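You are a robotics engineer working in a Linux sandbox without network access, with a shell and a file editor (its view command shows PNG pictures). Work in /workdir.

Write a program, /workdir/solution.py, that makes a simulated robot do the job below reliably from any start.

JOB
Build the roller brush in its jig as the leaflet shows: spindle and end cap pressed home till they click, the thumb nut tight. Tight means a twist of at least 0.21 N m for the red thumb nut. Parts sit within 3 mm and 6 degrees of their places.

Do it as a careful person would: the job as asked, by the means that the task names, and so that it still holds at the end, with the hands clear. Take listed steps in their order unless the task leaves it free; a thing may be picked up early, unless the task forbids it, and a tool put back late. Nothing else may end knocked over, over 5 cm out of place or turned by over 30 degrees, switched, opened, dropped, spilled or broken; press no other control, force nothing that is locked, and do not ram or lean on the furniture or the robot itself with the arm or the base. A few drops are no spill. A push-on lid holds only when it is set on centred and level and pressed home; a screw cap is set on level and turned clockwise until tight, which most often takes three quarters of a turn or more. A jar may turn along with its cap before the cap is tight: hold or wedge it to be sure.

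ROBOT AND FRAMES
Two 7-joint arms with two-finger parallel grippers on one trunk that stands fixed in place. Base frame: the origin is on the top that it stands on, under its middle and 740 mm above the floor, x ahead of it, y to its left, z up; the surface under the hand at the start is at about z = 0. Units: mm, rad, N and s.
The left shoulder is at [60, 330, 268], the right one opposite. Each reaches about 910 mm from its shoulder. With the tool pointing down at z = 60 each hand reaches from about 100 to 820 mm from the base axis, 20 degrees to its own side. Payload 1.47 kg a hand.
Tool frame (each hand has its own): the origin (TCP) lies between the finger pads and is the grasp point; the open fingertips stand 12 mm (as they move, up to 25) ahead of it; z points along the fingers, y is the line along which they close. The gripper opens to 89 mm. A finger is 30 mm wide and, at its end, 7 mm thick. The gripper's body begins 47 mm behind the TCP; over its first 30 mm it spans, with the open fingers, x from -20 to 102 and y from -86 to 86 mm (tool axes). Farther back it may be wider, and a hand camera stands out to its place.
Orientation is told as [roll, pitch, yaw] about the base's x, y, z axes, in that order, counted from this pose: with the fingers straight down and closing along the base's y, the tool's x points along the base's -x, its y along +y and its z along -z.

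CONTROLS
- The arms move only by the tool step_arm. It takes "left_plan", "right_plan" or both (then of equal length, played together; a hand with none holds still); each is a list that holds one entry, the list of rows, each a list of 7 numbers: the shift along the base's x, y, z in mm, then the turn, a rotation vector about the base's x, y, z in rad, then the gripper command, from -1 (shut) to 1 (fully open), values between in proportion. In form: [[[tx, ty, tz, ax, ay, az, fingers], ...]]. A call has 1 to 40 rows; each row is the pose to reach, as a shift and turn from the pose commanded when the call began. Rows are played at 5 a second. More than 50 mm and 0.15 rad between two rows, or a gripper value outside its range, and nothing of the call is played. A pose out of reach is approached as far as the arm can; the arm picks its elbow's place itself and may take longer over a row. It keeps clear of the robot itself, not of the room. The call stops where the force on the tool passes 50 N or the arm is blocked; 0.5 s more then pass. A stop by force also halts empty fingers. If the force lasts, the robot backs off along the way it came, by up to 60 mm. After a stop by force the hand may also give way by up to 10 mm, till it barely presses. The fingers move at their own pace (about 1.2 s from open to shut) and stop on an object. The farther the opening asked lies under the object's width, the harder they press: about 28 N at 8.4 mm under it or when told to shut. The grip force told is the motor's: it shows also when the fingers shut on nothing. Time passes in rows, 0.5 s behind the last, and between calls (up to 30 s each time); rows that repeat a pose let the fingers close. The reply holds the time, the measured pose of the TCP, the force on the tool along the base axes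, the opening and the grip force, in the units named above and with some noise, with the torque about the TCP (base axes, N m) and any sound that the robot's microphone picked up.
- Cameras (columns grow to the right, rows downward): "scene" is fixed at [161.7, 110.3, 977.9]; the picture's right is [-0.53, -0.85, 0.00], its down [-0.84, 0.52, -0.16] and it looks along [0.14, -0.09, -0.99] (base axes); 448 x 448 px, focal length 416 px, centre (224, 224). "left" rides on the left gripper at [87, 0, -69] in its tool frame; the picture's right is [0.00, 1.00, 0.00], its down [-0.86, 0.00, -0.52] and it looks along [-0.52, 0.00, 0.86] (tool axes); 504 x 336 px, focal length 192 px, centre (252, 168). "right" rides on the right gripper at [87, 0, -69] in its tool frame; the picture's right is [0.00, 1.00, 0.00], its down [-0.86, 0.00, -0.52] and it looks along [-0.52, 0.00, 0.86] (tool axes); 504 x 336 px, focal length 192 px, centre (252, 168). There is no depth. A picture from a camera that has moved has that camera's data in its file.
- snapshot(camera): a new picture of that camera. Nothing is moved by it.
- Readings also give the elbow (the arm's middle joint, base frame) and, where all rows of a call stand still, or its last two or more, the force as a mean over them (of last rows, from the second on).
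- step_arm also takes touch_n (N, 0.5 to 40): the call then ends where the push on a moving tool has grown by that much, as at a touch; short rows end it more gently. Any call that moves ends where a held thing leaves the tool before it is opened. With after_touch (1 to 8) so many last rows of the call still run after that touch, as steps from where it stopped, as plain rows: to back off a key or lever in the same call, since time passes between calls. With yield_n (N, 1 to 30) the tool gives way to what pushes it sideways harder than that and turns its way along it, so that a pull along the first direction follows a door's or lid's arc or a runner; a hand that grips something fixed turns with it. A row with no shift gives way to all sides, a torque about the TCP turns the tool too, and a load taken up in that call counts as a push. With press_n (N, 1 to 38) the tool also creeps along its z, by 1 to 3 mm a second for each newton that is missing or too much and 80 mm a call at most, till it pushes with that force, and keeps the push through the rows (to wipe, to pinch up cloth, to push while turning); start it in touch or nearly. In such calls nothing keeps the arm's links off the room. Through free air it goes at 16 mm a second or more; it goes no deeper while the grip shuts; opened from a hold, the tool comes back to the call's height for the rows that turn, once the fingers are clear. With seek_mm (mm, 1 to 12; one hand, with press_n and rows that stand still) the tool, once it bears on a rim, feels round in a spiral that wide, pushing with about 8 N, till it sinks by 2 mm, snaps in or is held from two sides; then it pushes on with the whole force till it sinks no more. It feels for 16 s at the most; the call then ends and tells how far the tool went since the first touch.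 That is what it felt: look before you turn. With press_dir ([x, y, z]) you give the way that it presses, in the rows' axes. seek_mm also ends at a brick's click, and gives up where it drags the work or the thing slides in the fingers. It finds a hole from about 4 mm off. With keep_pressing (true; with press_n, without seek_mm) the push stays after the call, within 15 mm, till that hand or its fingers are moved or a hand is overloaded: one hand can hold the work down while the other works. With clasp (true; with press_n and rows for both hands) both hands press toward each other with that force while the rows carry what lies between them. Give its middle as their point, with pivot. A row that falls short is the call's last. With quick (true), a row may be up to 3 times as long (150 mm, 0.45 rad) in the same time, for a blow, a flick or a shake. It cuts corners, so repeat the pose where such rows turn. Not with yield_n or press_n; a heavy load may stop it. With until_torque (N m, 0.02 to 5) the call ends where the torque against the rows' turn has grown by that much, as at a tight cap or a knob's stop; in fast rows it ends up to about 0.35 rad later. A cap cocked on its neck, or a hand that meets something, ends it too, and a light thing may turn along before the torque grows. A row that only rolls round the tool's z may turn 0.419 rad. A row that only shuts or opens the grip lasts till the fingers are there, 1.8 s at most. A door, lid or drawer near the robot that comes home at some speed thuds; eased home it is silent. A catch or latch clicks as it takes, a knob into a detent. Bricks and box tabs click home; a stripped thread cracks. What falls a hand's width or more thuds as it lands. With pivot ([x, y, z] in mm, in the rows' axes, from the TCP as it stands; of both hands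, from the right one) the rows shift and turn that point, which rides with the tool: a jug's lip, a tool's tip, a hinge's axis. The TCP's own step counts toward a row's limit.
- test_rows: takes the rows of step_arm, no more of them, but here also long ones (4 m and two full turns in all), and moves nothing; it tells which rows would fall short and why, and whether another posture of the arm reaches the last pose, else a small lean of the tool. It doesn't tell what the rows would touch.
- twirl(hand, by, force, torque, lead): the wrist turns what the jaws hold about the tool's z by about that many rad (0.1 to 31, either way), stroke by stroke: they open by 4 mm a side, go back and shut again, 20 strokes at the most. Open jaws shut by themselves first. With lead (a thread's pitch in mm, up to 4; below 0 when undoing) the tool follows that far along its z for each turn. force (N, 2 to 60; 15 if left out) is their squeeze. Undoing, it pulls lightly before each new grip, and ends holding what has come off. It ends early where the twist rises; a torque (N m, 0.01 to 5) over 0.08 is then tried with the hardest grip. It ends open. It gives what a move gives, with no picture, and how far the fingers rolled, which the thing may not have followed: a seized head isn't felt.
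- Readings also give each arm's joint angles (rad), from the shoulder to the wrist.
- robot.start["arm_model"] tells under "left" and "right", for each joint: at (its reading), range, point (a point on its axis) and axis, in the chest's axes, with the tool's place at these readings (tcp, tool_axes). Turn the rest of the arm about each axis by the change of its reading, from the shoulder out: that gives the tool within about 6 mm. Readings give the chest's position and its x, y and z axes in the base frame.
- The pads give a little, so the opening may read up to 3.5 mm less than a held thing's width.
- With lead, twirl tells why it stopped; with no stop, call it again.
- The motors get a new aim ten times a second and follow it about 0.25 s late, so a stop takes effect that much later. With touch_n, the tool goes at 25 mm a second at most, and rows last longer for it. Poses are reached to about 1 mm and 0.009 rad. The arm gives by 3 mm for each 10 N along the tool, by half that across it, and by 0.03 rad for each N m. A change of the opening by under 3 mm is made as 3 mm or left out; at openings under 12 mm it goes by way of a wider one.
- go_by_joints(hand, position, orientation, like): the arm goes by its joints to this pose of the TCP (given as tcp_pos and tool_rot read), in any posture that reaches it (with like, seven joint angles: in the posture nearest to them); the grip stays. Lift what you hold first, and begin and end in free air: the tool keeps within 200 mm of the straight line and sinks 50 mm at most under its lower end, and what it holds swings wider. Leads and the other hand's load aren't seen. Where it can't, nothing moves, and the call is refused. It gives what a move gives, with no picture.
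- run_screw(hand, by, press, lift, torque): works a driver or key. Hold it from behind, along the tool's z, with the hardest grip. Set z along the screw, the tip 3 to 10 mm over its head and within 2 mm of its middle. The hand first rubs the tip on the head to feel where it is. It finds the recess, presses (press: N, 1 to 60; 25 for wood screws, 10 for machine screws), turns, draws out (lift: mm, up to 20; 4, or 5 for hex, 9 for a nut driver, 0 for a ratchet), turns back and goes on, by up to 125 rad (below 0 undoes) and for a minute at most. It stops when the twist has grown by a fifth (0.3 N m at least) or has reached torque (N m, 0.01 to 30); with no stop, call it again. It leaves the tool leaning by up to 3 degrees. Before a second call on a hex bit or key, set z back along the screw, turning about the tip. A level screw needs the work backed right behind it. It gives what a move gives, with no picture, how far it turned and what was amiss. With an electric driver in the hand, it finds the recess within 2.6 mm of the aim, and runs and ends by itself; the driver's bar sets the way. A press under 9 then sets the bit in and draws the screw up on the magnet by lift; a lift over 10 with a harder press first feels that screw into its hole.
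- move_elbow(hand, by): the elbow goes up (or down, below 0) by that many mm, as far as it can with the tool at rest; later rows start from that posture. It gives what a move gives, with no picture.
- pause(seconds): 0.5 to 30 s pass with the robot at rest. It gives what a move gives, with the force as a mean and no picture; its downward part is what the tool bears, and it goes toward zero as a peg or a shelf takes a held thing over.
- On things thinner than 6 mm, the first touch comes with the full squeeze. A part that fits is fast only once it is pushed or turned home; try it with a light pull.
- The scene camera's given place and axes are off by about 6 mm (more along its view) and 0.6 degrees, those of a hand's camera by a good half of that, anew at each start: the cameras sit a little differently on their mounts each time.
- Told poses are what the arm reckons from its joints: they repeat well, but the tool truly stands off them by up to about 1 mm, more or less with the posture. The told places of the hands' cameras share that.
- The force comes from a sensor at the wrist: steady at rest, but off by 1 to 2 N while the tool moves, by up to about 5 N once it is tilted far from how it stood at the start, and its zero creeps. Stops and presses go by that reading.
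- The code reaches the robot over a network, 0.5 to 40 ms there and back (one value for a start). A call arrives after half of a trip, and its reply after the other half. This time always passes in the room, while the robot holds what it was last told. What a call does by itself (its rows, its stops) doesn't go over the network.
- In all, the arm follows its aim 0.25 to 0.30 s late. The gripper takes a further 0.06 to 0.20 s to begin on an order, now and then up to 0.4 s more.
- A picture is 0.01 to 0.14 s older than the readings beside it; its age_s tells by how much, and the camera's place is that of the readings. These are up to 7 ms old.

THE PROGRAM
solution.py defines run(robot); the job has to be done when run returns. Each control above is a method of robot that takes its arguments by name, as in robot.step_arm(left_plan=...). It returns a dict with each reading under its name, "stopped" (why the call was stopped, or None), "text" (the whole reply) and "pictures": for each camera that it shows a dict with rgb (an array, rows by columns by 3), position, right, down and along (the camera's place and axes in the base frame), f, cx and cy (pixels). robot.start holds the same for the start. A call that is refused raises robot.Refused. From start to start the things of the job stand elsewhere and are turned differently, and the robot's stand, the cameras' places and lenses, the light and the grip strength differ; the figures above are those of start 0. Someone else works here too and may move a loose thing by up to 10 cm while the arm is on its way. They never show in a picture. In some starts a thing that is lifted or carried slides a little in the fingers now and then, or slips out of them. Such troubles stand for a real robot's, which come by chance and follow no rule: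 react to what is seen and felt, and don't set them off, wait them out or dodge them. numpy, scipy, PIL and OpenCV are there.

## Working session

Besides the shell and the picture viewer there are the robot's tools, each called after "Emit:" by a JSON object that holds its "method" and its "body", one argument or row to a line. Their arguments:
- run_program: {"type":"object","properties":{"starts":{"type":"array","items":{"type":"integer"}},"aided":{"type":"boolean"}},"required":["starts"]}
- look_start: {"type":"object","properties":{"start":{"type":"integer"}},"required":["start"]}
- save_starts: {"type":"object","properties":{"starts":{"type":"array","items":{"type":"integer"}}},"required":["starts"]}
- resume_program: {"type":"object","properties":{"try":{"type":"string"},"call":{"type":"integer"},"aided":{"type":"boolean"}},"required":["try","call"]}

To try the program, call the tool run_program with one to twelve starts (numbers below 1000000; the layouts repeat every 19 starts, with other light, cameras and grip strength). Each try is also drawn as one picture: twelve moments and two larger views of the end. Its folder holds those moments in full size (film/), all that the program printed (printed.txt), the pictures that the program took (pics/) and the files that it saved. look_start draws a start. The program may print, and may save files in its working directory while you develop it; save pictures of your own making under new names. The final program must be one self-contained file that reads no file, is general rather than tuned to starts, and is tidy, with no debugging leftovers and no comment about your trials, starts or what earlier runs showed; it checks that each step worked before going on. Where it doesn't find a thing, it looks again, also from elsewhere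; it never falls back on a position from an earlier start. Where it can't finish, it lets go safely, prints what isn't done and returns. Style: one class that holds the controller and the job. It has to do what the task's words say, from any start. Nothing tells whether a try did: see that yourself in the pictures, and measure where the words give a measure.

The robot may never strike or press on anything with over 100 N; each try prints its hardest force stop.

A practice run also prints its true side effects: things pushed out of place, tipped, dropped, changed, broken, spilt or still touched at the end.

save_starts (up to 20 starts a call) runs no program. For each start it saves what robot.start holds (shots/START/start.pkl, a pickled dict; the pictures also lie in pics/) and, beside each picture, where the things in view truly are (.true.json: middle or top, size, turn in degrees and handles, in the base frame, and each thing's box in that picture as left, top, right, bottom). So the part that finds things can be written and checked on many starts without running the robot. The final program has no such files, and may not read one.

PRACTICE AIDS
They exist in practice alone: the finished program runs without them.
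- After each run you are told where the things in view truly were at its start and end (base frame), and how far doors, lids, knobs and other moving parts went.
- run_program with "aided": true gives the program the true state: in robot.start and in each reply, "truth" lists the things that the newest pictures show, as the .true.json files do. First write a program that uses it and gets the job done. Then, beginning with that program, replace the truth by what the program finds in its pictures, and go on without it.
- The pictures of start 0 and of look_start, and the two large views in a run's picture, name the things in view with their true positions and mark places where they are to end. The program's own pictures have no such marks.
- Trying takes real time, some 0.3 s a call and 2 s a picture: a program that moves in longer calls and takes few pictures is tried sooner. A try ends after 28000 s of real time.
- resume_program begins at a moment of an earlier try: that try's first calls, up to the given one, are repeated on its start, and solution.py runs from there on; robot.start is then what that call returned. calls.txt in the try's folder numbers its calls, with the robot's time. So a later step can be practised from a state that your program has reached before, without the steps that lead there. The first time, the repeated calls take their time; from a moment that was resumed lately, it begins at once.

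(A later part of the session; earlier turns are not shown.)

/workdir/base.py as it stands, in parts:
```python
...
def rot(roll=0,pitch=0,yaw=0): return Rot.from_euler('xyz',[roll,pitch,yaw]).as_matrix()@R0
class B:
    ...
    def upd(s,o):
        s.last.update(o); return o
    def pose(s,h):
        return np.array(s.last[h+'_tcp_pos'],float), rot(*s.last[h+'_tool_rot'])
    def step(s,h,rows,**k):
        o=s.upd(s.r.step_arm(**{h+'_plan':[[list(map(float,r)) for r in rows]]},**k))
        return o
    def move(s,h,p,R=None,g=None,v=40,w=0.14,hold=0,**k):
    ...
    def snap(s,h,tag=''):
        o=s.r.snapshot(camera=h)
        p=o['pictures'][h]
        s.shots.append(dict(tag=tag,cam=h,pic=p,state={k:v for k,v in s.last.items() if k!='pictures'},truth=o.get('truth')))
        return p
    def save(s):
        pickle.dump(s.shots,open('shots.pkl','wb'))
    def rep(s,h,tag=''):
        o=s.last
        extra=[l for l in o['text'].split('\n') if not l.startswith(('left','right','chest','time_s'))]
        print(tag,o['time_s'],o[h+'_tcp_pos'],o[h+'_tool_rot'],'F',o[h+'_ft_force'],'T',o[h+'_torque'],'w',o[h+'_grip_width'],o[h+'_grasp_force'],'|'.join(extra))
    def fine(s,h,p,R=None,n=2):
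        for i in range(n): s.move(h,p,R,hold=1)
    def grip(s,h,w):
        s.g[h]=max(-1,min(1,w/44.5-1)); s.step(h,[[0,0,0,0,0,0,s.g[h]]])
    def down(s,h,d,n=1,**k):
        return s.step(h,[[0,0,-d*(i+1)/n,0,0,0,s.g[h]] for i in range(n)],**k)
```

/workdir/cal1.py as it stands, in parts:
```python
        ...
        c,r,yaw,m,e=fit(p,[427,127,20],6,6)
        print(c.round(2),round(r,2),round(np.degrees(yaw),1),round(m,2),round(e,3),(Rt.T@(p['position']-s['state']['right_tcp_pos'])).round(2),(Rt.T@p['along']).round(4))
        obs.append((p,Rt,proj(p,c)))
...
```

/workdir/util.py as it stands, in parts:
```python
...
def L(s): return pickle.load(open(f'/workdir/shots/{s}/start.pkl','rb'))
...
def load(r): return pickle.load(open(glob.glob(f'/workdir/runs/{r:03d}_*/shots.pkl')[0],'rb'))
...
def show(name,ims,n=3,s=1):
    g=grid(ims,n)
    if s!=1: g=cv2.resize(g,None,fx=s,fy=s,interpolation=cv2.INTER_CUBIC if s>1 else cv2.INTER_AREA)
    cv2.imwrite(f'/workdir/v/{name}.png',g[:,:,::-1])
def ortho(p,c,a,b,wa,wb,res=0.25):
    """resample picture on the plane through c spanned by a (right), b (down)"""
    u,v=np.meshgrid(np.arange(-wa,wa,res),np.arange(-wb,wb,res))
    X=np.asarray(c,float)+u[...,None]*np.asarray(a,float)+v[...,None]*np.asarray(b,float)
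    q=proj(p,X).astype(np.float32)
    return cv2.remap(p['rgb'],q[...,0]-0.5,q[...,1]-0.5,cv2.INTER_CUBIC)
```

View /workdir/v/a.png

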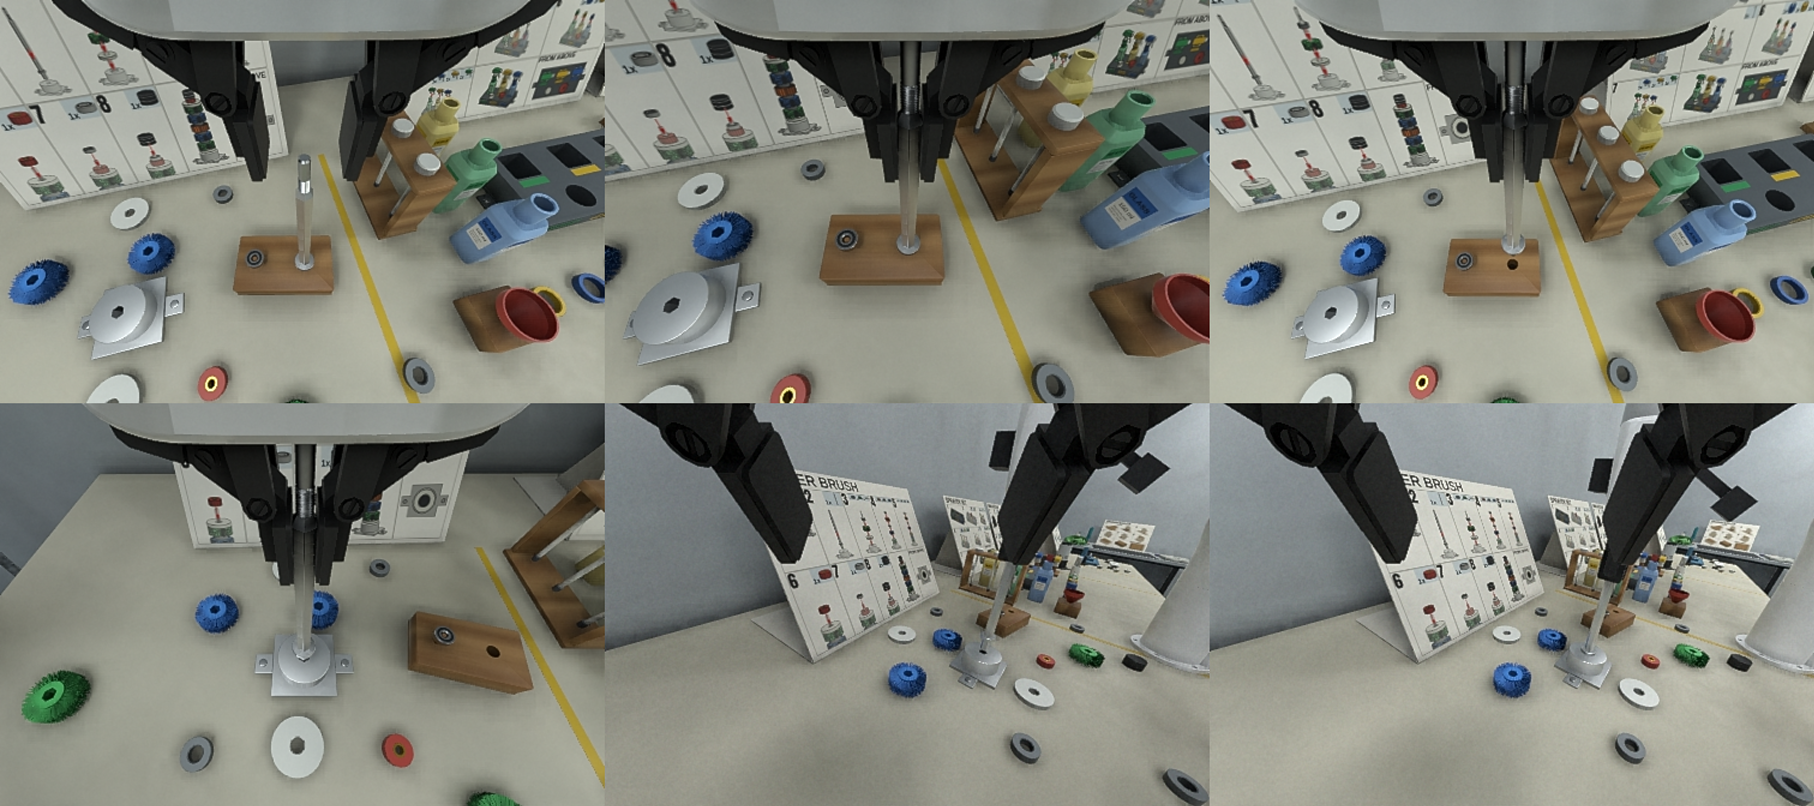

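```bash
cd /workdir; sed -i "s/'|'.join(extra))/'|'.join(extra).replace('the force on the tool changed by as much as was asked; the commanded pose now lies on the row\\\\'s line, as far along as the tool got','touch'))/" base.py; cat > e1.py <<'E'
def tr(b,name):
    for t in b.last.get('truth',[]):
        if name in t['name']: print('   ',t['name'],t['centre'],t['yaw'],t['tilt'],t['foot_top_z'])
def run(robot):
    b=B(robot)
    h='right'; b.g[h]=-1
    for f in (8,16,24,32,38):
        b.step(h,[[0,0,0,0,0,0,-1]]*6,press_n=f); b.rep(h,f'press {f}'); tr(b,'spindle')
        if 'click' in b.last['text']: break
    b.move(h,b.pose(h)[0]+[0,0,3],v=1); b.rep(h,'pull')
    b.grip(h,50); b.move(h,b.pose(h)[0]+[0,0,80]); b.rep(h)
    b.move('left',[300,450,330],rot())
    for i in range(4): b.step(h,[[0,0,0,0,0,0,b.g[h]]]); b.rep(h,'zero')
    for d in (0.3,0.3,0.3,-0.3,-0.3,-0.3,5,-5,5,-5): b.step(h,[[d,0,0,0,0,0,b.g[h]]]); b.rep(h,f'x{d}')
    b.upd(robot.pause(seconds=1)); b.rep(h,'pause')
    b.step(h,[[30,0,0,0,0,0,b.g[h]]]); b.rep(h,'30')
    b.upd(robot.pause(seconds=0.5)); b.rep(h,'pause')
    b.upd(robot.pause(seconds=0.5)); b.rep(h,'pause')
    J=np.array([359.7,9.8])
    for P,w,z,yaw,top in (([273.5,17],54,24,0,8),([209.6,-161.3],52,26,np.radians(31-60),20),([266.3,117.6],30,27,0,10)):
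        R=rot(0,0,yaw)
        b.move(h,[*P,270],R); b.grip(h,w+16); b.move(h,[*P,60],R,hold=1); b.snap(h,'pre')
        b.move(h,[*P,z],R,v=15,hold=1); b.grip(h,0); b.rep(h,'grip')
        b.move(h,[*P,270],R); b.move(h,[*J,260],rot()); b.fine(h,[*J,z+226],rot()); b.rep(h,'over'); b.snap(h,'over')
        b.down(h,z+226-182,22,touch_n=3); b.rep(h,'down'); b.snap(h,'down')
        b.grip(h,w+12); b.rep(h,'open'); b.upd(robot.pause(seconds=1)); b.rep(h,'pause')
        b.move(h,[*J,260]); b.snap(h,'after')
        for t in b.shots[-1]['truth']:
            if np.hypot(*(t['centre'][:2]-J))<9: print(t)
    b.save()
E
cat base.py e1.py > solution.py
```

```text
(no output)
```

Emit:
{"method": "resume_program", "body": {
  "try": "005_start0",
  "call": 53,
  "aided": true
}}

```text
start 0: the program ran to its end; ended at 176 s after 78 calls; force stops 0; side effects: none; picture: runs/006_start0/film.png
truly, at the start (base frame, mm): guard disc middle [509.0, 32.0, 4.0], turned -91.0 degrees; green bristle ring middle [210.0, -161.0, 10.0], turned 121.0 degrees; brush spacer middle [122.0, 50.0, 5.0], turned 31.0 degrees; blue bristle ring middle [432.0, -10.0, 10.0], turned 158.0 degrees; brush spacer middle [225.0, -298.0, 5.0], turned 105.0 degrees; orange fin ring middle [118.0, 208.0, 10.0], turned -170.0 degrees; brush spacer middle [267.0, 118.0, 5.0], turned -105.0 degrees; blue bristle ring middle [427.0, 127.0, 10.0], turned 174.0 degrees; brush spacer middle [510.0, -108.0, 5.0], turned -174.0 degrees; green bristle ring middle [320.0, 285.0, 10.0], turned 32.0 degrees; guard disc middle [274.0, 17.0, 4.0], turned 4.0 degrees; ball bearing middle [381.0, -149.0, 40.0], turned -103.0 degrees; brush spindle middle [367.0, -207.0, 112.0], turned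 -103.0 degrees; red thumb nut middle [270.0, -84.0, 6.0], turned 127.0 degrees; black end cap middle [131.0, -209.0, 10.0], turned 51.0 degrees; spindle block middle [373.0, -183.0, 21.0], turned -103.0 degrees
truly, at the end (base frame, mm): guard disc middle [509.0, 32.0, 4.0], turned -91.0 degrees; green bristle ring middle [360.0, 10.0, 53.0], turned 149.0 degrees; brush spacer middle [122.0, 50.0, 5.0], turned 31.0 degrees; blue bristle ring middle [432.0, -10.0, 10.0], turned 158.0 degrees; brush spacer middle [225.0, -298.0, 5.0], turned 105.0 degrees; orange fin ring middle [118.0, 208.0, 10.0], turned -170.0 degrees; brush spacer middle [360.0, 10.0, 68.0], turned -86.0 degrees; blue bristle ring middle [427.0, 127.0, 10.0], turned 174.0 degrees; brush spacer middle [510.0, -108.0, 5.0], turned -174.0 degrees; green bristle ring middle [320.0, 285.0, 10.0], turned 32.0 degrees; guard disc middle [360.0, 10.0, 39.0], turned 5.0 degrees; ball bearing middle [381.0, -149.0, 40.0], turned -104.0 degrees; brush spindle middle [360.0, 10.0, 114.0], turned -90.0 degrees; red thumb nut middle [270.0, -84.0, 6.0], turned 127.0 degrees; black end cap middle [131.0, -209.0, 10.0], turned 51.0 degrees; spindle block middle [372.0, -183.0, 21.0], turned -104.0 degrees
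009, -0.002, 0.0] F [0.0, 0.1, 0.2] T [-0.01, -0.01, 0.02] w 65.5 0.0 heard: thud
pause 130.7 [359.3, 10.7, 181.5] [-0.009, -0.002, 0.0] F [0.1, 0.2, 0.2] T [-0.02, 0.01, 0.02] w 65.5 0.0 
{'name': 'guard disc', 'centre': [360.0, 10.0, 39.0], 'size': [54.0, 54.0, 8.0], 'yaw': 5.0, 'tilt': 0, 'foot_top_z': [35.0, 43.0]}
{'name': 'brush spindle', 'centre': [360.0, 10.0, 114.0], 'size': [24.0, 24.0, 212.0], 'yaw': -90.0, 'tilt': 0, 'foot_top_z': [8.0, 220.0]}
grip 140.0 [209.7, -161.8, 25.3] [-0.005, 0.0, -0.501] F [0.0, 0.0, 0.3] T [-0.03, 0.0, 0.01] w 52.1 27.5 
over 145.8 [359.5, 9.7, 252.8] [-0.002, 0.007, -0.001] F [0.1, 0.1, -0.1] T [-0.02, 0.0, 0.01] w 52.1 27.4 
down 150.8 [360.1, 9.7, 182.4] [-0.002, 0.007, -0.001] F [0.1, 0.1, 0.2] T [-0.02, 0.01, 0.02] w 52.1 27.3 
open 152.0 [360.1, 9.6, 182.4] [-0.002, 0.007, -0.001] F [0.1, 0.1, 0.3] T [-0.01, 0.01, 0.02] w 64.1 0.0 heard: thud
pause 153.5 [360.1, 9.6, 182.4] [-0.002, 0.007, -0.001] F [0.1, 0.1, 0.4] T [-0.01, 0.02, 0.02] w 64.1 0.1 
{'name': 'green bristle ring', 'centre': [360.0, 10.0, 53.0], 'size': [52.0, 53.0, 20.0], 'yaw': 149.0, 'tilt': 0, 'foot_top_z': [43.0, 63.0]}
{'name': 'guard disc', 'centre': [360.0, 10.0, 39.0], 'size': [54.0, 54.0, 8.0], 'yaw': 5.0, 'tilt': 0, 'foot_top_z': [35.0, 43.0]}
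{'name': 'brush spindle', 'centre': [360.0, 10.0, 114.0], 'size': [24.0, 24.0, 212.0], 'yaw': -90.0, 'tilt': 0, 'foot_top_z': [8.0, 220.0]}
grip 161.8 [266.5, 118.0, 27.2] [-0.005, -0.004, 0.0] F [-0.1, 0.2, 0.3] T [-0.01, -0.01, 0.02] w 28.8 27.9 
over 167.0 [360.1, 9.1, 252.9] [0.005, 0.004, 0.0] F [0.1, 0.2, 0.3] T [-0.04, 0.01, 0.01] w 28.8 28.2 
down 172.0 [360.4, 9.3, 182.1] [0.007, 0.002, 0.0] F [1.5, 2.3, 0.3] T [-0.02, -0.03, 0.01] w 28.8 27.9 
open 173.2 [360.1, 8.9, 181.6] [0.005, 0.002, 0.0] F [0.1, 0.1, 0.1] T [-0.02, 0.0, 0.02] w 42.5 0.1 
pause 174.7 [360.2, 9.0, 181.7] [0.007, 0.002, 0.0] F [0.0, 0.1, 0.2] T [-0.01, 0.0, 0.02] w 42.5 0.0 
{'name': 'green bristle ring', 'centre': [360.0, 10.0, 53.0], 'size': [52.0, 53.0, 20.0], 'yaw': 149.0, 'tilt': 0, 'foot_top_z': [43.0, 63.0]}
{'name': 'brush spacer', 'centre': [360.0, 10.0, 68.0], 'size': [30.0, 30.0, 10.0], 'yaw': -86.0, 'tilt': 0, 'foot_top_z': [63.0, 73.0]}
{'name': 'guard disc', 'centre': [360.0, 10.0, 39.0], 'size': [54.0, 54.0, 8.0], 'yaw': 5.0, 'tilt': 0, 'foot_top_z': [35.0, 43.0]}
{'name': 'brush spindle', 'centre': [360.0, 10.0, 114.0], 'size': [24.0, 24.0, 212.0], 'yaw': -90.0, 'tilt': 0, 'foot_top_z': [8.0, 220.0]}
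```

```bash
cd /workdir; head -34 runs/006_start0/printed.txt | cut -c1-260;  python3 -c "
from util import *
S=load(6)
show('a',[s['pic']['rgb'][::-1,::-1][20:300,110:394] for s in S],4,1.5)
"
```

```text
press 8 81.3 [360.8, 11.3, 181.0] [-0.003, 0.002, 0.002] F [-0.9, -1.4, 6.8] T [-0.21, 0.13, 0.01] w 12.0 27.6 
    brush spindle [360.0, 11.0, 115.0] -90.0 0 [9.0, 221.0]
    spindle block [372.0, -183.0, 21.0] -104.0 0 [0.0, 41.0]
press 16 83.1 [360.7, 10.7, 179.6] [-0.002, -0.002, 0.002] F [-4.8, -7.9, 17.2] T [-0.18, 0.11, 0.04] w 12.0 27.9 heard: snap
    brush spindle [360.0, 10.0, 114.0] -90.0 0 [8.0, 220.0]
    spindle block [372.0, -183.0, 21.0] -104.0 0 [0.0, 41.0]
press 24 84.9 [360.7, 10.7, 179.5] [0.0, -0.002, 0.002] F [-5.7, -8.4, 23.8] T [-0.31, 0.21, 0.03] w 12.0 27.7 
    brush spindle [360.0, 10.0, 114.0] -90.0 0 [8.0, 220.0]
    spindle block [372.0, -183.0, 21.0] -104.0 0 [0.0, 41.0]
press 32 86.6 [361.6, 10.2, 173.3] [0.001, -0.004, 0.0] F [-8.2, -13.8, 33.0] T [-0.34, 0.25, 0.05] w 12.0 28.0 
    brush spindle [360.0, 10.0, 114.0] -90.0 0 [8.0, 220.0]
    spindle block [372.0, -183.0, 21.0] -104.0 0 [0.0, 41.0]
press 38 88.4 [361.6, 10.2, 173.2] [0.001, -0.005, 0.0] F [-9.8, -15.6, 36.9] T [-0.36, 0.28, 0.03] w 12.0 27.9 
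    brush spindle [360.0, 10.0, 114.0] -90.0 0 [8.0, 220.0]
    spindle block [372.0, -183.0, 21.0] -104.0 0 [0.0, 41.0]
pull 89.5 [361.6, 10.2, 173.2] [0.001, -0.005, 0.0] F [-7.7, -13.0, 31.1] T [-0.33, 0.17, 0.04] w 12.0 27.5 
 92.3 [358.8, 10.6, 235.6] [0.0, -0.004, 0.0] F [-0.1, 0.0, -0.1] T [0.01, -0.03, 0.01] w 49.9 0.1 
zero 96.0 [359.7, 10.4, 235.6] [0.0, -0.004, 0.0] F [0.0, 0.0, 0.0] T [0.0, 0.0, 0.02] w 49.9 0.0 
zero 96.8 [359.7, 10.4, 235.6] [0.0, -0.004, 0.0] F [0.1, 0.1, -0.1] T [-0.01, 0.0, 0.02] w 49.9 0.0 
zero 97.6 [359.7, 10.4, 235.6] [0.0, -0.004, 0.0] F [0.1, 0.1, 0.0] T [0.0, 0.01, 0.02] w 49.9 0.1 
zero 98.3 [359.7, 10.4, 235.6] [0.0, -0.004, 0.0] F [0.1, 0.1, 0.0] T [-0.01, 0.01, 0.02] w 49.9 0.0 
x0.3 99.1 [359.7, 10.4, 235.6] [0.0, -0.004, 0.0] F [0.1, 0.0, 0.1] T [0.0, 0.0, 0.01] w 49.9 0.1 
x0.3 99.8 [359.7, 10.4, 235.6] [0.0, -0.004, 0.0] F [0.1, 0.0, 0.1] T [0.0, 0.01, 0.01] w 49.9 0.2 
x0.3 100.6 [361.1, 10.7, 235.8] [0.0, -0.004, 0.0] F [-0.1, 0.1, 0.0] T [-0.02, -0.02, 0.02] w 49.9 0.0 
x-0.3 101.4 [359.6, 10.2, 235.4] [0.0, -0.004, 0.0] F [-0.1, 0.1, 0.1] T [-0.01, -0.01, 0.03] w 49.9 0.1 
x-0.3 102.1 [359.7, 10.3, 235.6] [0.0, -0.004, 0.0] F [0.0, 0.1, 0.1] T [0.0, -0.01, 0.02] w 49.9 0.1 
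x-0.3 102.9 [359.7, 10.2, 235.6] [0.0, -0.004, 0.0] F [-0.1, 0.1, 0.1] T [-0.01, -0.02, 0.02] w 49.9 0.2 
x5 103.7 [364.5, 10.0, 235.8] [0.0, -0.004, 0.0] F [-0.1, 0.0, 0.1] T [0.0, -0.02, 0.01] w 49.9 0.0 
x-5 104.4 [359.6, 10.5, 235.5] [0.0, -0.004, 0.0] F [0.2, 0.0, 0.1] T [0.0, 0.02, 0.01] w 49.9 0.0 
x5 105.2 [364.5, 10.1, 235.6] [0.0, -0.004, 0.0] F [0.0, 0.0, 0.1] T [-0.01, -0.01, 0.02] w 49.9 0.0 
x-5 105.9 [359.2, 10.7, 235.2] [0.0, -0.004, 0.0] F [0.0, -0.1, 0.1] T [0.02, -0.01, 0.01] w 49.9 0.1 
pause 107.4 [359.4, 10.7, 235.4] [0.0, -0.004, 0.0] F [0.0, -0.1, 0.1] T [0.02, -0.01, 0.01] w 49.9 0.2 
30 108.2 [390.0, 10.4, 235.9] [0.0, -0.004, 0.0] F [0.2, -0.2, 0.2] T [0.04, 0.02, 0.01] w 49.9 0.1 
pause 109.2 [389.6, 10.2, 235.7] [0.0, -0.004, 0.0] F [0.0, 0.1, 0.0] T [0.0, 0.01, 0.01] w 49.9 0.1 
```

View /workdir/v/a.png

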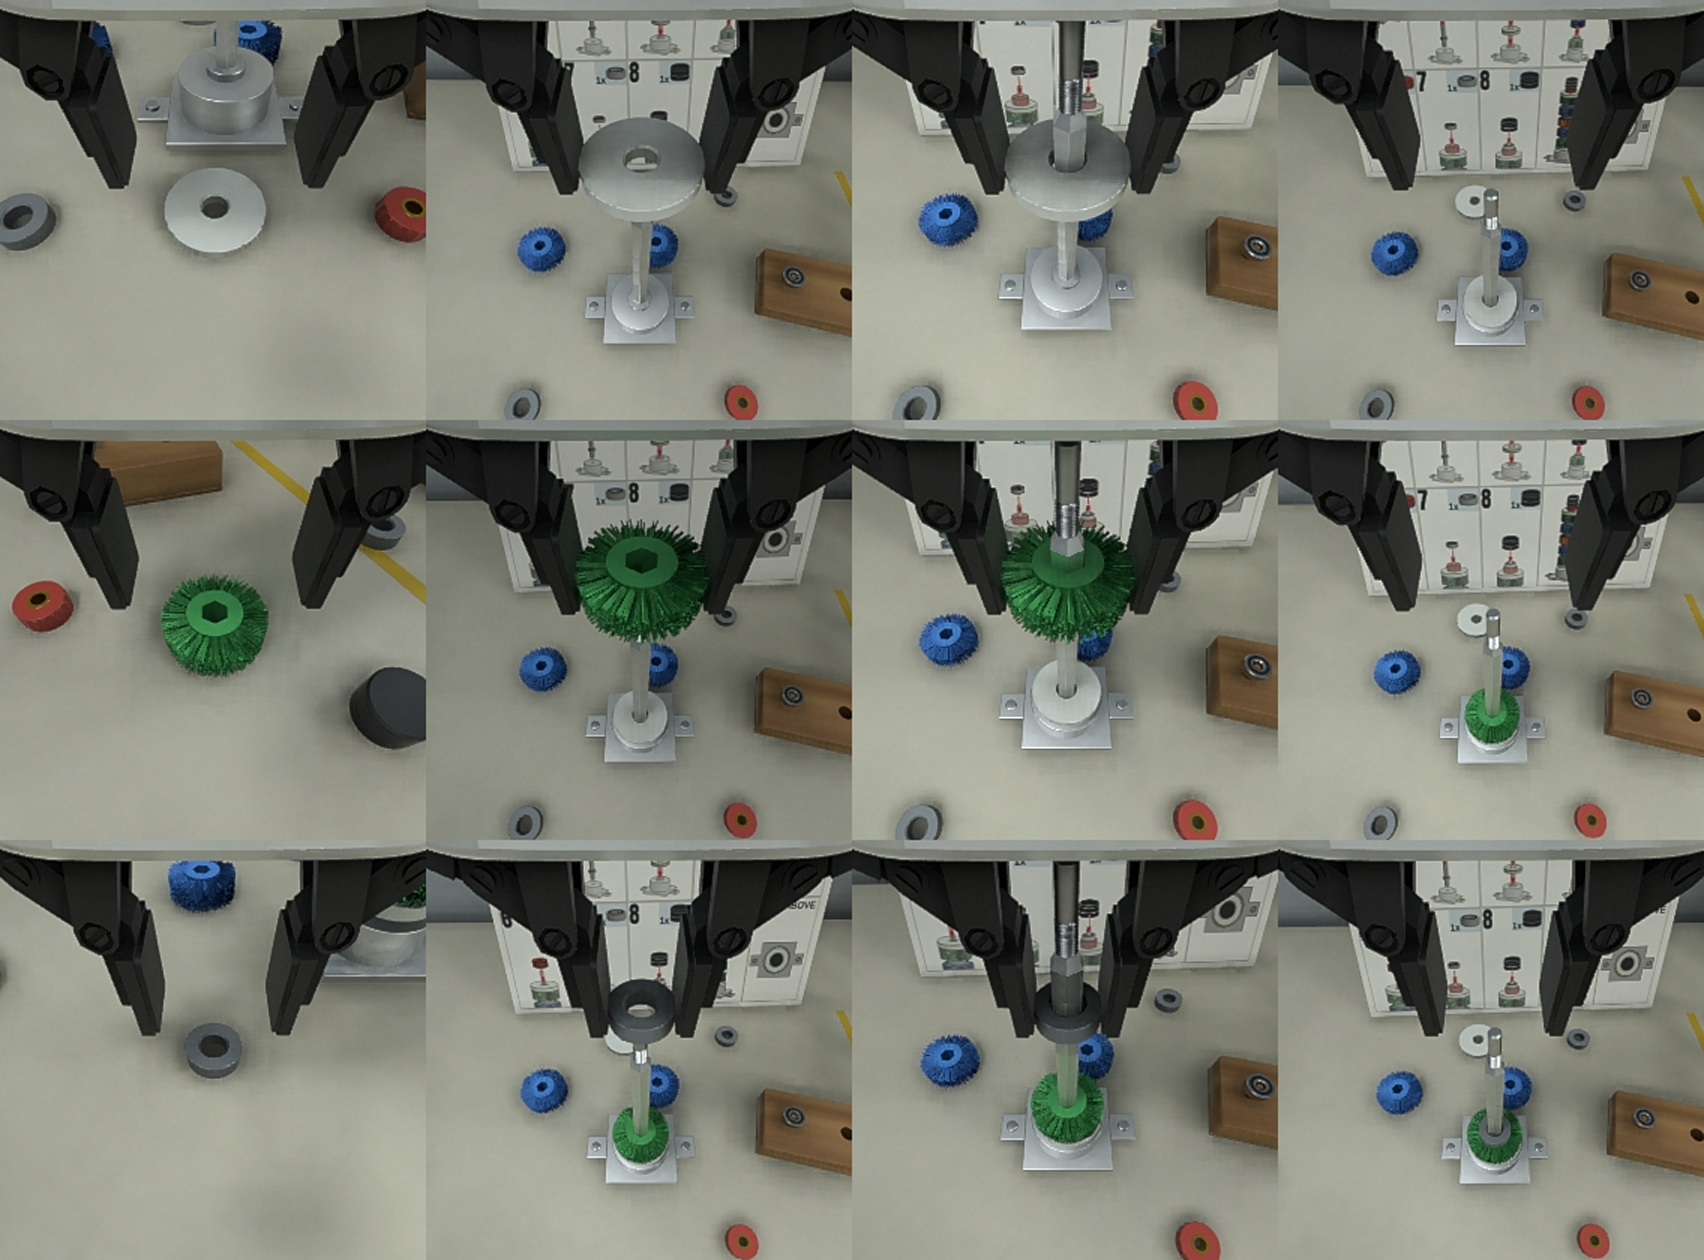

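```bash
cd /workdir; cat > m2.py <<'E'
from cal1 import *
S=load(4)
ims=[]
def ruler(im,w,z0,z1,res):
    im=im.copy()
    for z in range(z0,z1,20):
        y=int((z1-z)/res); cv2.line(im,(0,y),(25,y),(255,0,0),1); cv2.putText(im,str(z),(0,y),0,0.4,(255,0,0))
        for u in range(-200,201,20): cv2.circle(im,(int((w+u)/res),y),1,(255,0,0) if u else (0,255,0),-1)
    return im
for s in S[-3:-1]:
    t=np.array(s['state']['right_tcp_pos'])
    ims.append(ruler(ortho(s['pic'],t+[0,0,140],[-1,0,0],[0,0,-1],140,180,0.5),140,-40,320,0.5))
d=L(1); 
def fk(m):
    return np.array(m['point'])+[0,0,268]
for s,h in ((10,'right'),(1,'right'),(4,'right'),(14,'right'),(8,'right')):
    d=L(s);P=fk(d['arm_model'][h]);t=np.array(d[h+'_tcp_pos'])
    if s in (1,14):
        a=P[4]-P[6];a[2]=0;print(a,P[4]-P[6]);a/=np.linalg.norm(a)
        ims.append(ruler(ortho(d['pictures']['scene'],t+[0,0,140],a,[0,0,-1],200,180,0.5),200,-40,320,0.5))
show('a',[np.hstack(ims[:2]),np.hstack(ims[2:])],1)
E
python3 m2.py
```

```text
[-53.6 -53.9   0. ] [-53.6 -53.9  97. ]
[-52.5 -55.    0. ] [-52.5 -55.   96.9]
```

View /workdir/v/a.png

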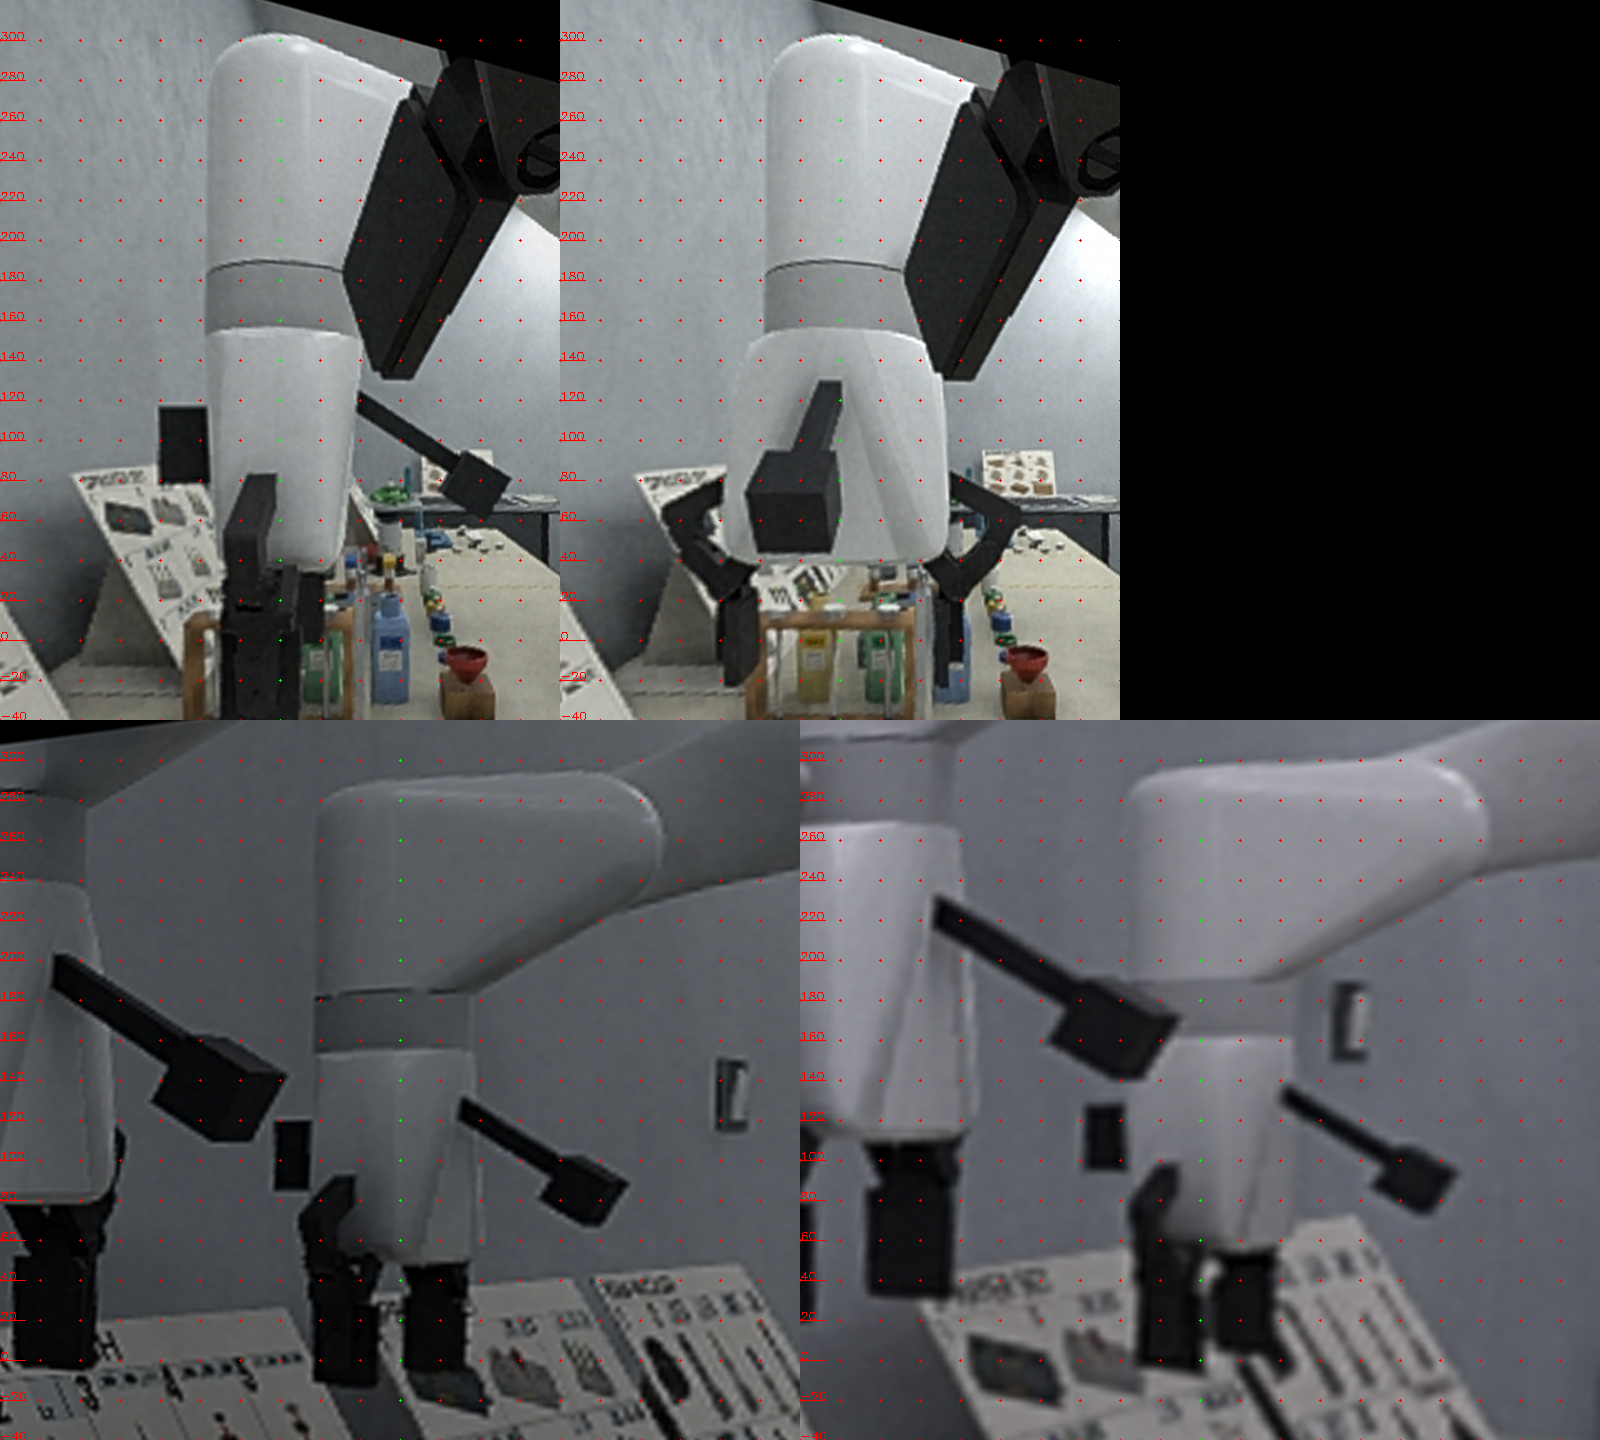

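```bash
cd /workdir; tail -2 runs/006_start0/calls.txt; cat > e1.py <<'E'
def tr(b,name):
    for t in b.last.get('truth',[]):
        if name in t['name']: print('   ',t['name'],t['centre'],t['yaw'],t['tilt'],t['foot_top_z'])
def run(robot):
    b=B(robot)
    J=np.array([359.7,9.8]); D=np.radians
    b.g['right']=0
    def turn(h,p,yaw):
        y0=b.yaw[h]
        if abs(yaw-y0)>2.5: b.move(h,p,rot(0,0,(y0+yaw)/2))
        b.move(h,p,rot(0,0,yaw)); b.yaw[h]=yaw
    b.yaw={'left':0,'right':0}
    for h,P,w,z,yaw,y2 in (('right',[431.5,-10],52,26,D(158+90-360-60),D(-120)),('right',[509.5,-108],30,27,0,0),('left',[118,208],52,26,D(-170+90+180),D(60)),('right',[121.5,50],30,27,D(-150),D(-60)),
          ('right',[426.3,127],52,26,D(174+90-360),D(-60)),('right',[224.5,-298],30,27,D(-90),D(-60)),('left',[320,285],52,26,D(32+90),D(120)),('right',[508.5,32],54,24,D(-90),D(-60)),('right',[269.5,-84.3],28,28,D(-90),D(-60))):
        R=rot(0,0,yaw)
        if h=='left': b.move('right',[300,-250,300])
        elif b.pose('left')[0][1]<300: b.move('left',[300,450,330])
        turn(h,[*P,270],yaw); b.grip(h,w+14); b.move(h,[*P,60],R,hold=1); b.snap(h,'pre')
        b.move(h,[*P,z],R,v=15,hold=1); b.grip(h,0)
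        b.move(h,[*P,270],R); turn(h,[*J,260],y2); R=rot(0,0,y2); b.fine(h,[*J,z+226],R); b.rep(h,'over'); b.snap(h,'over')
        if w==28: break
        b.down(h,z+226-182,22,touch_n=3); b.rep(h,'down')
        b.grip(h,w+12); b.move(h,[*J,270])
    b.down(h,50,40,touch_n=3); b.rep(h,'down'); b.snap(h,'nut')
    for t in b.shots[-1]['truth']:
        if np.hypot(*(t['centre'][:2]-J))<9: print(t['name'],t['foot_top_z'],t['yaw'])
    b.save()
E
cat base.py e1.py > solution.py; N=$(tail -2 runs/006_start0/calls.txt | head -1 | cut -d' ' -f1); echo $N
```

```text
130 175.6 s step_arm
131 175.6 s snapshot
130
```

Emit:
{"method": "resume_program", "body": {
  "try": "006_start0",
  "call": 130,
  "aided": true
}}

```text
start 0: the program ran to its end; ended at 379 s after 131 calls; force stops 0; side effects: rb nut is still touched; picture: runs/007_start0/film.png
truly, at the start (base frame, mm): guard disc middle [509.0, 32.0, 4.0], turned -91.0 degrees; green bristle ring middle [210.0, -161.0, 10.0], turned 121.0 degrees; brush spacer middle [122.0, 50.0, 5.0], turned 31.0 degrees; blue bristle ring middle [432.0, -10.0, 10.0], turned 158.0 degrees; brush spacer middle [225.0, -298.0, 5.0], turned 105.0 degrees; orange fin ring middle [118.0, 208.0, 10.0], turned -170.0 degrees; brush spacer middle [267.0, 118.0, 5.0], turned -105.0 degrees; blue bristle ring middle [427.0, 127.0, 10.0], turned 174.0 degrees; brush spacer middle [510.0, -108.0, 5.0], turned -174.0 degrees; green bristle ring middle [320.0, 285.0, 10.0], turned 32.0 degrees; guard disc middle [274.0, 17.0, 4.0], turned 4.0 degrees; ball bearing middle [381.0, -149.0, 40.0], turned -103.0 degrees; brush spindle middle [367.0, -207.0, 112.0], turned -103.0 degrees; red thumb nut middle [270.0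, -84.0, 6.0], turned 127.0 degrees; black end cap middle [131.0, -209.0, 10.0], turned 51.0 degrees; spindle block middle [373.0, -183.0, 21.0], turned -103.0 degrees
truly, at the end (base frame, mm): guard disc middle [360.0, 10.0, 156.0], turned -55.0 degrees; green bristle ring middle [360.0, 10.0, 53.0], turned 150.0 degrees; blue bristle ring middle [360.0, 10.0, 83.0], turned -149.0 degrees; brush spacer middle [225.0, -298.0, 5.0], turned 105.0 degrees; orange fin ring middle [118.0, 208.0, 10.0], turned -170.0 degrees; blue bristle ring middle [360.0, 10.0, 122.0], turned -150.0 degrees; green bristle ring middle [360.0, 10.0, 142.0], turned 30.0 degrees; guard disc middle [360.0, 9.0, 39.0], turned 5.0 degrees; ball bearing middle [381.0, -149.0, 40.0], turned -104.0 degrees; brush spindle middle [360.0, 10.0, 114.0], turned -90.0 degrees; red thumb nut middle [360.0, 10.0, 204.0], turned 158.0 degrees; black end cap middle [131.0, -209.0, 10.0], turned 51.0 degrees; spindle block middle [372.0, -183.0, 21.0], turned -104.0 degrees; roller brush leaflet middle [657.0, -14.0, 133.0], turned -88.0 degrees; dip tube middle [408.0, -350.0, 71.0], turned -90.0 degrees; dip tube middle [465.0, -350.0, 71.0], turned -90.0 degrees
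over 193.6 [359.5, 10.3, 251.9] [0.002, -0.004, -2.1] F [-0.1, 0.1, 0.0] T [-0.02, -0.03, 0.01] w 52.1 26.8 
down 197.4 [359.8, 9.9, 205.3] [0.002, -0.004, -2.1] F [-0.4, -0.7, 0.3] T [-0.04, 0.01, 0.02] w 52.1 27.2 stopped in row 17 (right hand): touch
over 214.6 [360.5, 9.7, 252.4] [-0.005, 0.0, 0.001] F [0.1, 0.2, 0.0] T [-0.02, 0.0, 0.01] w 29.5 28.3 
down 219.6 [359.6, 10.2, 182.1] [-0.005, 0.0, 0.001] F [0.1, 0.2, 0.1] T [-0.03, 0.02, 0.01] w 29.5 28.3 
over 238.3 [360.5, 10.4, 252.1] [0.001, 0.002, 1.049] F [-0.4, 0.2, -0.1] T [-0.02, -0.06, -0.01] w 0.0 19.6 
down 239.8 [360.1, 9.5, 244.5] [0.001, 0.002, 1.049] F [-0.5, 0.4, 0.6] T [-0.02, -0.05, -0.01] w 0.0 22.4 stopped in row 5 (left hand): touch
over 263.8 [359.8, 10.4, 253.2] [0.002, -0.004, -1.049] F [0.0, 0.1, 0.0] T [-0.02, -0.01, 0.0] w 30.0 27.9 
down 268.8 [360.1, 10.2, 181.7] [0.0, -0.004, -1.049] F [0.0, 0.4, 0.0] T [-0.06, -0.01, 0.01] w 30.0 28.2 
over 285.0 [359.6, 9.0, 252.4] [0.007, -0.003, -1.053] F [-0.2, 0.2, -0.6] T [-0.02, -0.05, 0.0] w 52.1 27.8 
down 290.0 [359.6, 9.2, 182.2] [0.007, -0.003, -1.053] F [-0.1, 0.3, -0.2] T [-0.05, -0.03, 0.0] w 52.1 27.3 
over 309.0 [359.6, 10.1, 251.8] [0.0, 0.0, -1.042] F [-0.2, 0.2, 0.0] T [-0.01, -0.04, 0.01] w 0.0 22.3 
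down 310.4 [359.8, 10.0, 244.2] [-0.002, 0.0, -1.042] F [-0.2, 0.0, 0.7] T [-0.03, -0.02, 0.01] w 0.0 22.4 stopped in row 5 (right hand): touch
over 330.9 [359.5, 9.6, 252.7] [0.002, 0.004, 2.094] F [-0.4, 0.1, -0.3] T [-0.02, -0.06, 0.0] w 52.1 27.4 
down 335.9 [360.2, 10.0, 182.4] [-0.005, -0.002, 2.094] F [-0.2, 0.1, -0.4] T [-0.02, -0.02, 0.0] w 52.1 27.4 
over 355.4 [360.2, 9.4, 250.1] [0.0, -0.003, -1.046] F [0.0, 0.2, -0.2] T [-0.02, -0.01, 0.01] w 54.0 27.1 
down 359.2 [360.0, 10.3, 204.3] [0.0, -0.003, -1.046] F [-0.7, 1.0, -0.5] T [0.0, -0.01, 0.0] w 54.0 27.3 stopped in row 17 (right hand): touch
over 374.0 [360.1, 8.6, 254.2] [0.003, 0.003, -1.047] F [0.0, 0.1, -0.2] T [-0.01, -0.02, 0.01] w 27.6 27.4 
down 379.2 [359.5, 9.6, 226.4] [0.004, 0.003, -1.046] F [0.2, 1.3, 0.7] T [0.0, 0.03, 0.03] w 27.6 27.7 stopped in row 24 (right hand): touch
guard disc [152.0, 160.0] -55.0
green bristle ring [43.0, 63.0] 150.0
brush spacer [103.0, 113.0] 121.0
blue bristle ring [73.0, 93.0] -149.0
brush spacer [63.0, 73.0] -85.0
blue bristle ring [112.0, 132.0] -150.0
green bristle ring [132.0, 152.0] 30.0
guard disc [35.0, 43.0] 5.0
brush spindle [8.0, 220.0] -90.0
red thumb nut [198.0, 210.0] 158.0
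```

```bash
cd /workdir; head -20 runs/007_start0/printed.txt | cut -c1-200; tail -2 runs/007_start0/calls.txt;  python3 -c "
from util import *
S=load(7)
show('a',[s['pic']['rgb'][::-1,::-1][20:220,150:354] for s in S],7,1.3)
"
```

```text
over 193.6 [359.5, 10.3, 251.9] [0.002, -0.004, -2.1] F [-0.1, 0.1, 0.0] T [-0.02, -0.03, 0.01] w 52.1 26.8 
down 197.4 [359.8, 9.9, 205.3] [0.002, -0.004, -2.1] F [-0.4, -0.7, 0.3] T [-0.04, 0.01, 0.02] w 52.1 27.2 stopped in row 17 (right hand): touch
over 214.6 [360.5, 9.7, 252.4] [-0.005, 0.0, 0.001] F [0.1, 0.2, 0.0] T [-0.02, 0.0, 0.01] w 29.5 28.3 
down 219.6 [359.6, 10.2, 182.1] [-0.005, 0.0, 0.001] F [0.1, 0.2, 0.1] T [-0.03, 0.02, 0.01] w 29.5 28.3 
over 238.3 [360.5, 10.4, 252.1] [0.001, 0.002, 1.049] F [-0.4, 0.2, -0.1] T [-0.02, -0.06, -0.01] w 0.0 19.6 
down 239.8 [360.1, 9.5, 244.5] [0.001, 0.002, 1.049] F [-0.5, 0.4, 0.6] T [-0.02, -0.05, -0.01] w 0.0 22.4 stopped in row 5 (left hand): touch
over 263.8 [359.8, 10.4, 253.2] [0.002, -0.004, -1.049] F [0.0, 0.1, 0.0] T [-0.02, -0.01, 0.0] w 30.0 27.9 
down 268.8 [360.1, 10.2, 181.7] [0.0, -0.004, -1.049] F [0.0, 0.4, 0.0] T [-0.06, -0.01, 0.01] w 30.0 28.2 
over 285.0 [359.6, 9.0, 252.4] [0.007, -0.003, -1.053] F [-0.2, 0.2, -0.6] T [-0.02, -0.05, 0.0] w 52.1 27.8 
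down 290.0 [359.6, 9.2, 182.2] [0.007, -0.003, -1.053] F [-0.1, 0.3, -0.2] T [-0.05, -0.03, 0.0] w 52.1 27.3 
over 309.0 [359.6, 10.1, 251.8] [0.0, 0.0, -1.042] F [-0.2, 0.2, 0.0] T [-0.01, -0.04, 0.01] w 0.0 22.3 
down 310.4 [359.8, 10.0, 244.2] [-0.002, 0.0, -1.042] F [-0.2, 0.0, 0.7] T [-0.03, -0.02, 0.01] w 0.0 22.4 stopped in row 5 (right hand): touch
over 330.9 [359.5, 9.6, 252.7] [0.002, 0.004, 2.094] F [-0.4, 0.1, -0.3] T [-0.02, -0.06, 0.0] w 52.1 27.4 
down 335.9 [360.2, 10.0, 182.4] [-0.005, -0.002, 2.094] F [-0.2, 0.1, -0.4] T [-0.02, -0.02, 0.0] w 52.1 27.4 
over 355.4 [360.2, 9.4, 250.1] [0.0, -0.003, -1.046] F [0.0, 0.2, -0.2] T [-0.02, -0.01, 0.01] w 54.0 27.1 
down 359.2 [360.0, 10.3, 204.3] [0.0, -0.003, -1.046] F [-0.7, 1.0, -0.5] T [0.0, -0.01, 0.0] w 54.0 27.3 stopped in row 17 (right hand): touch
over 374.0 [360.1, 8.6, 254.2] [0.003, 0.003, -1.047] F [0.0, 0.1, -0.2] T [-0.01, -0.02, 0.01] w 27.6 27.4 
down 379.2 [359.5, 9.6, 226.4] [0.004, 0.003, -1.046] F [0.2, 1.3, 0.7] T [0.0, 0.03, 0.03] w 27.6 27.7 stopped in row 24 (right hand): touch
guard disc [152.0, 160.0] -55.0
green bristle ring [43.0, 63.0] 150.0
260 379.2 s step_arm
261 379.2 s snapshot
```

View /workdir/v/a.png

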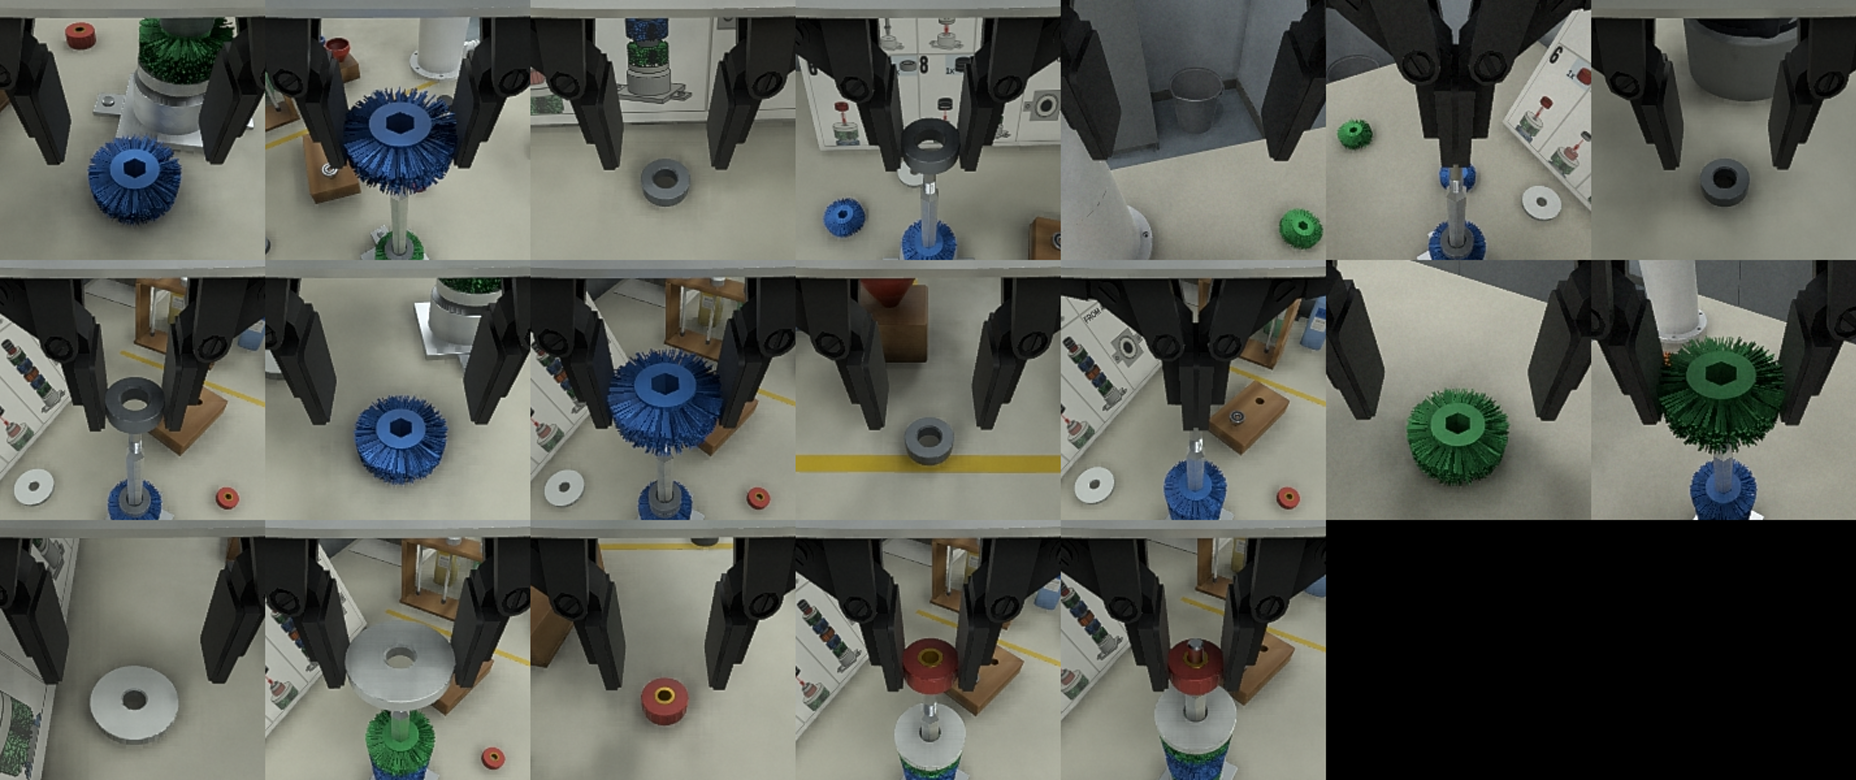

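```bash
cd /workdir; cat > e1.py <<'E'
def run(robot):
    b=B(robot)
    b.move('left',[300,450,330]); b.move('right',[300,-330,300])
    def test(h,P,yaw,z=25):
        p,R=b.pose(h); y0=b.last[h+'_tool_rot'][2]
        rows=[[P[0]-p[0],P[1]-p[1],0,0,0,(yaw-y0)/2,0],[P[0]-p[0],P[1]-p[1],0,0,0,yaw-y0,0],[P[0]-p[0],P[1]-p[1],z-p[2],0,0,yaw-y0,0]]
        return robot.test_rows(**{h+'_plan':[rows]})['text']
    for h,P in (('right',[224,-298]),('right',[118,208]),('left',[224,-298]),('left',[118,208]),('right',[131,-209]),('left',[131,-209]),('right',[108,449]),('left',[143,619])):
        for yaw in (0,1,2,3,4,5):
            yaw=yaw if h=='left' else -yaw
            print(h,P,yaw,test(h,P,yaw).replace('hand would fall short','').replace('another posture of the arm reaches the last pose','OTHER')[:230])
E
cat base.py e1.py > solution.py
```

```text
(no output)
```

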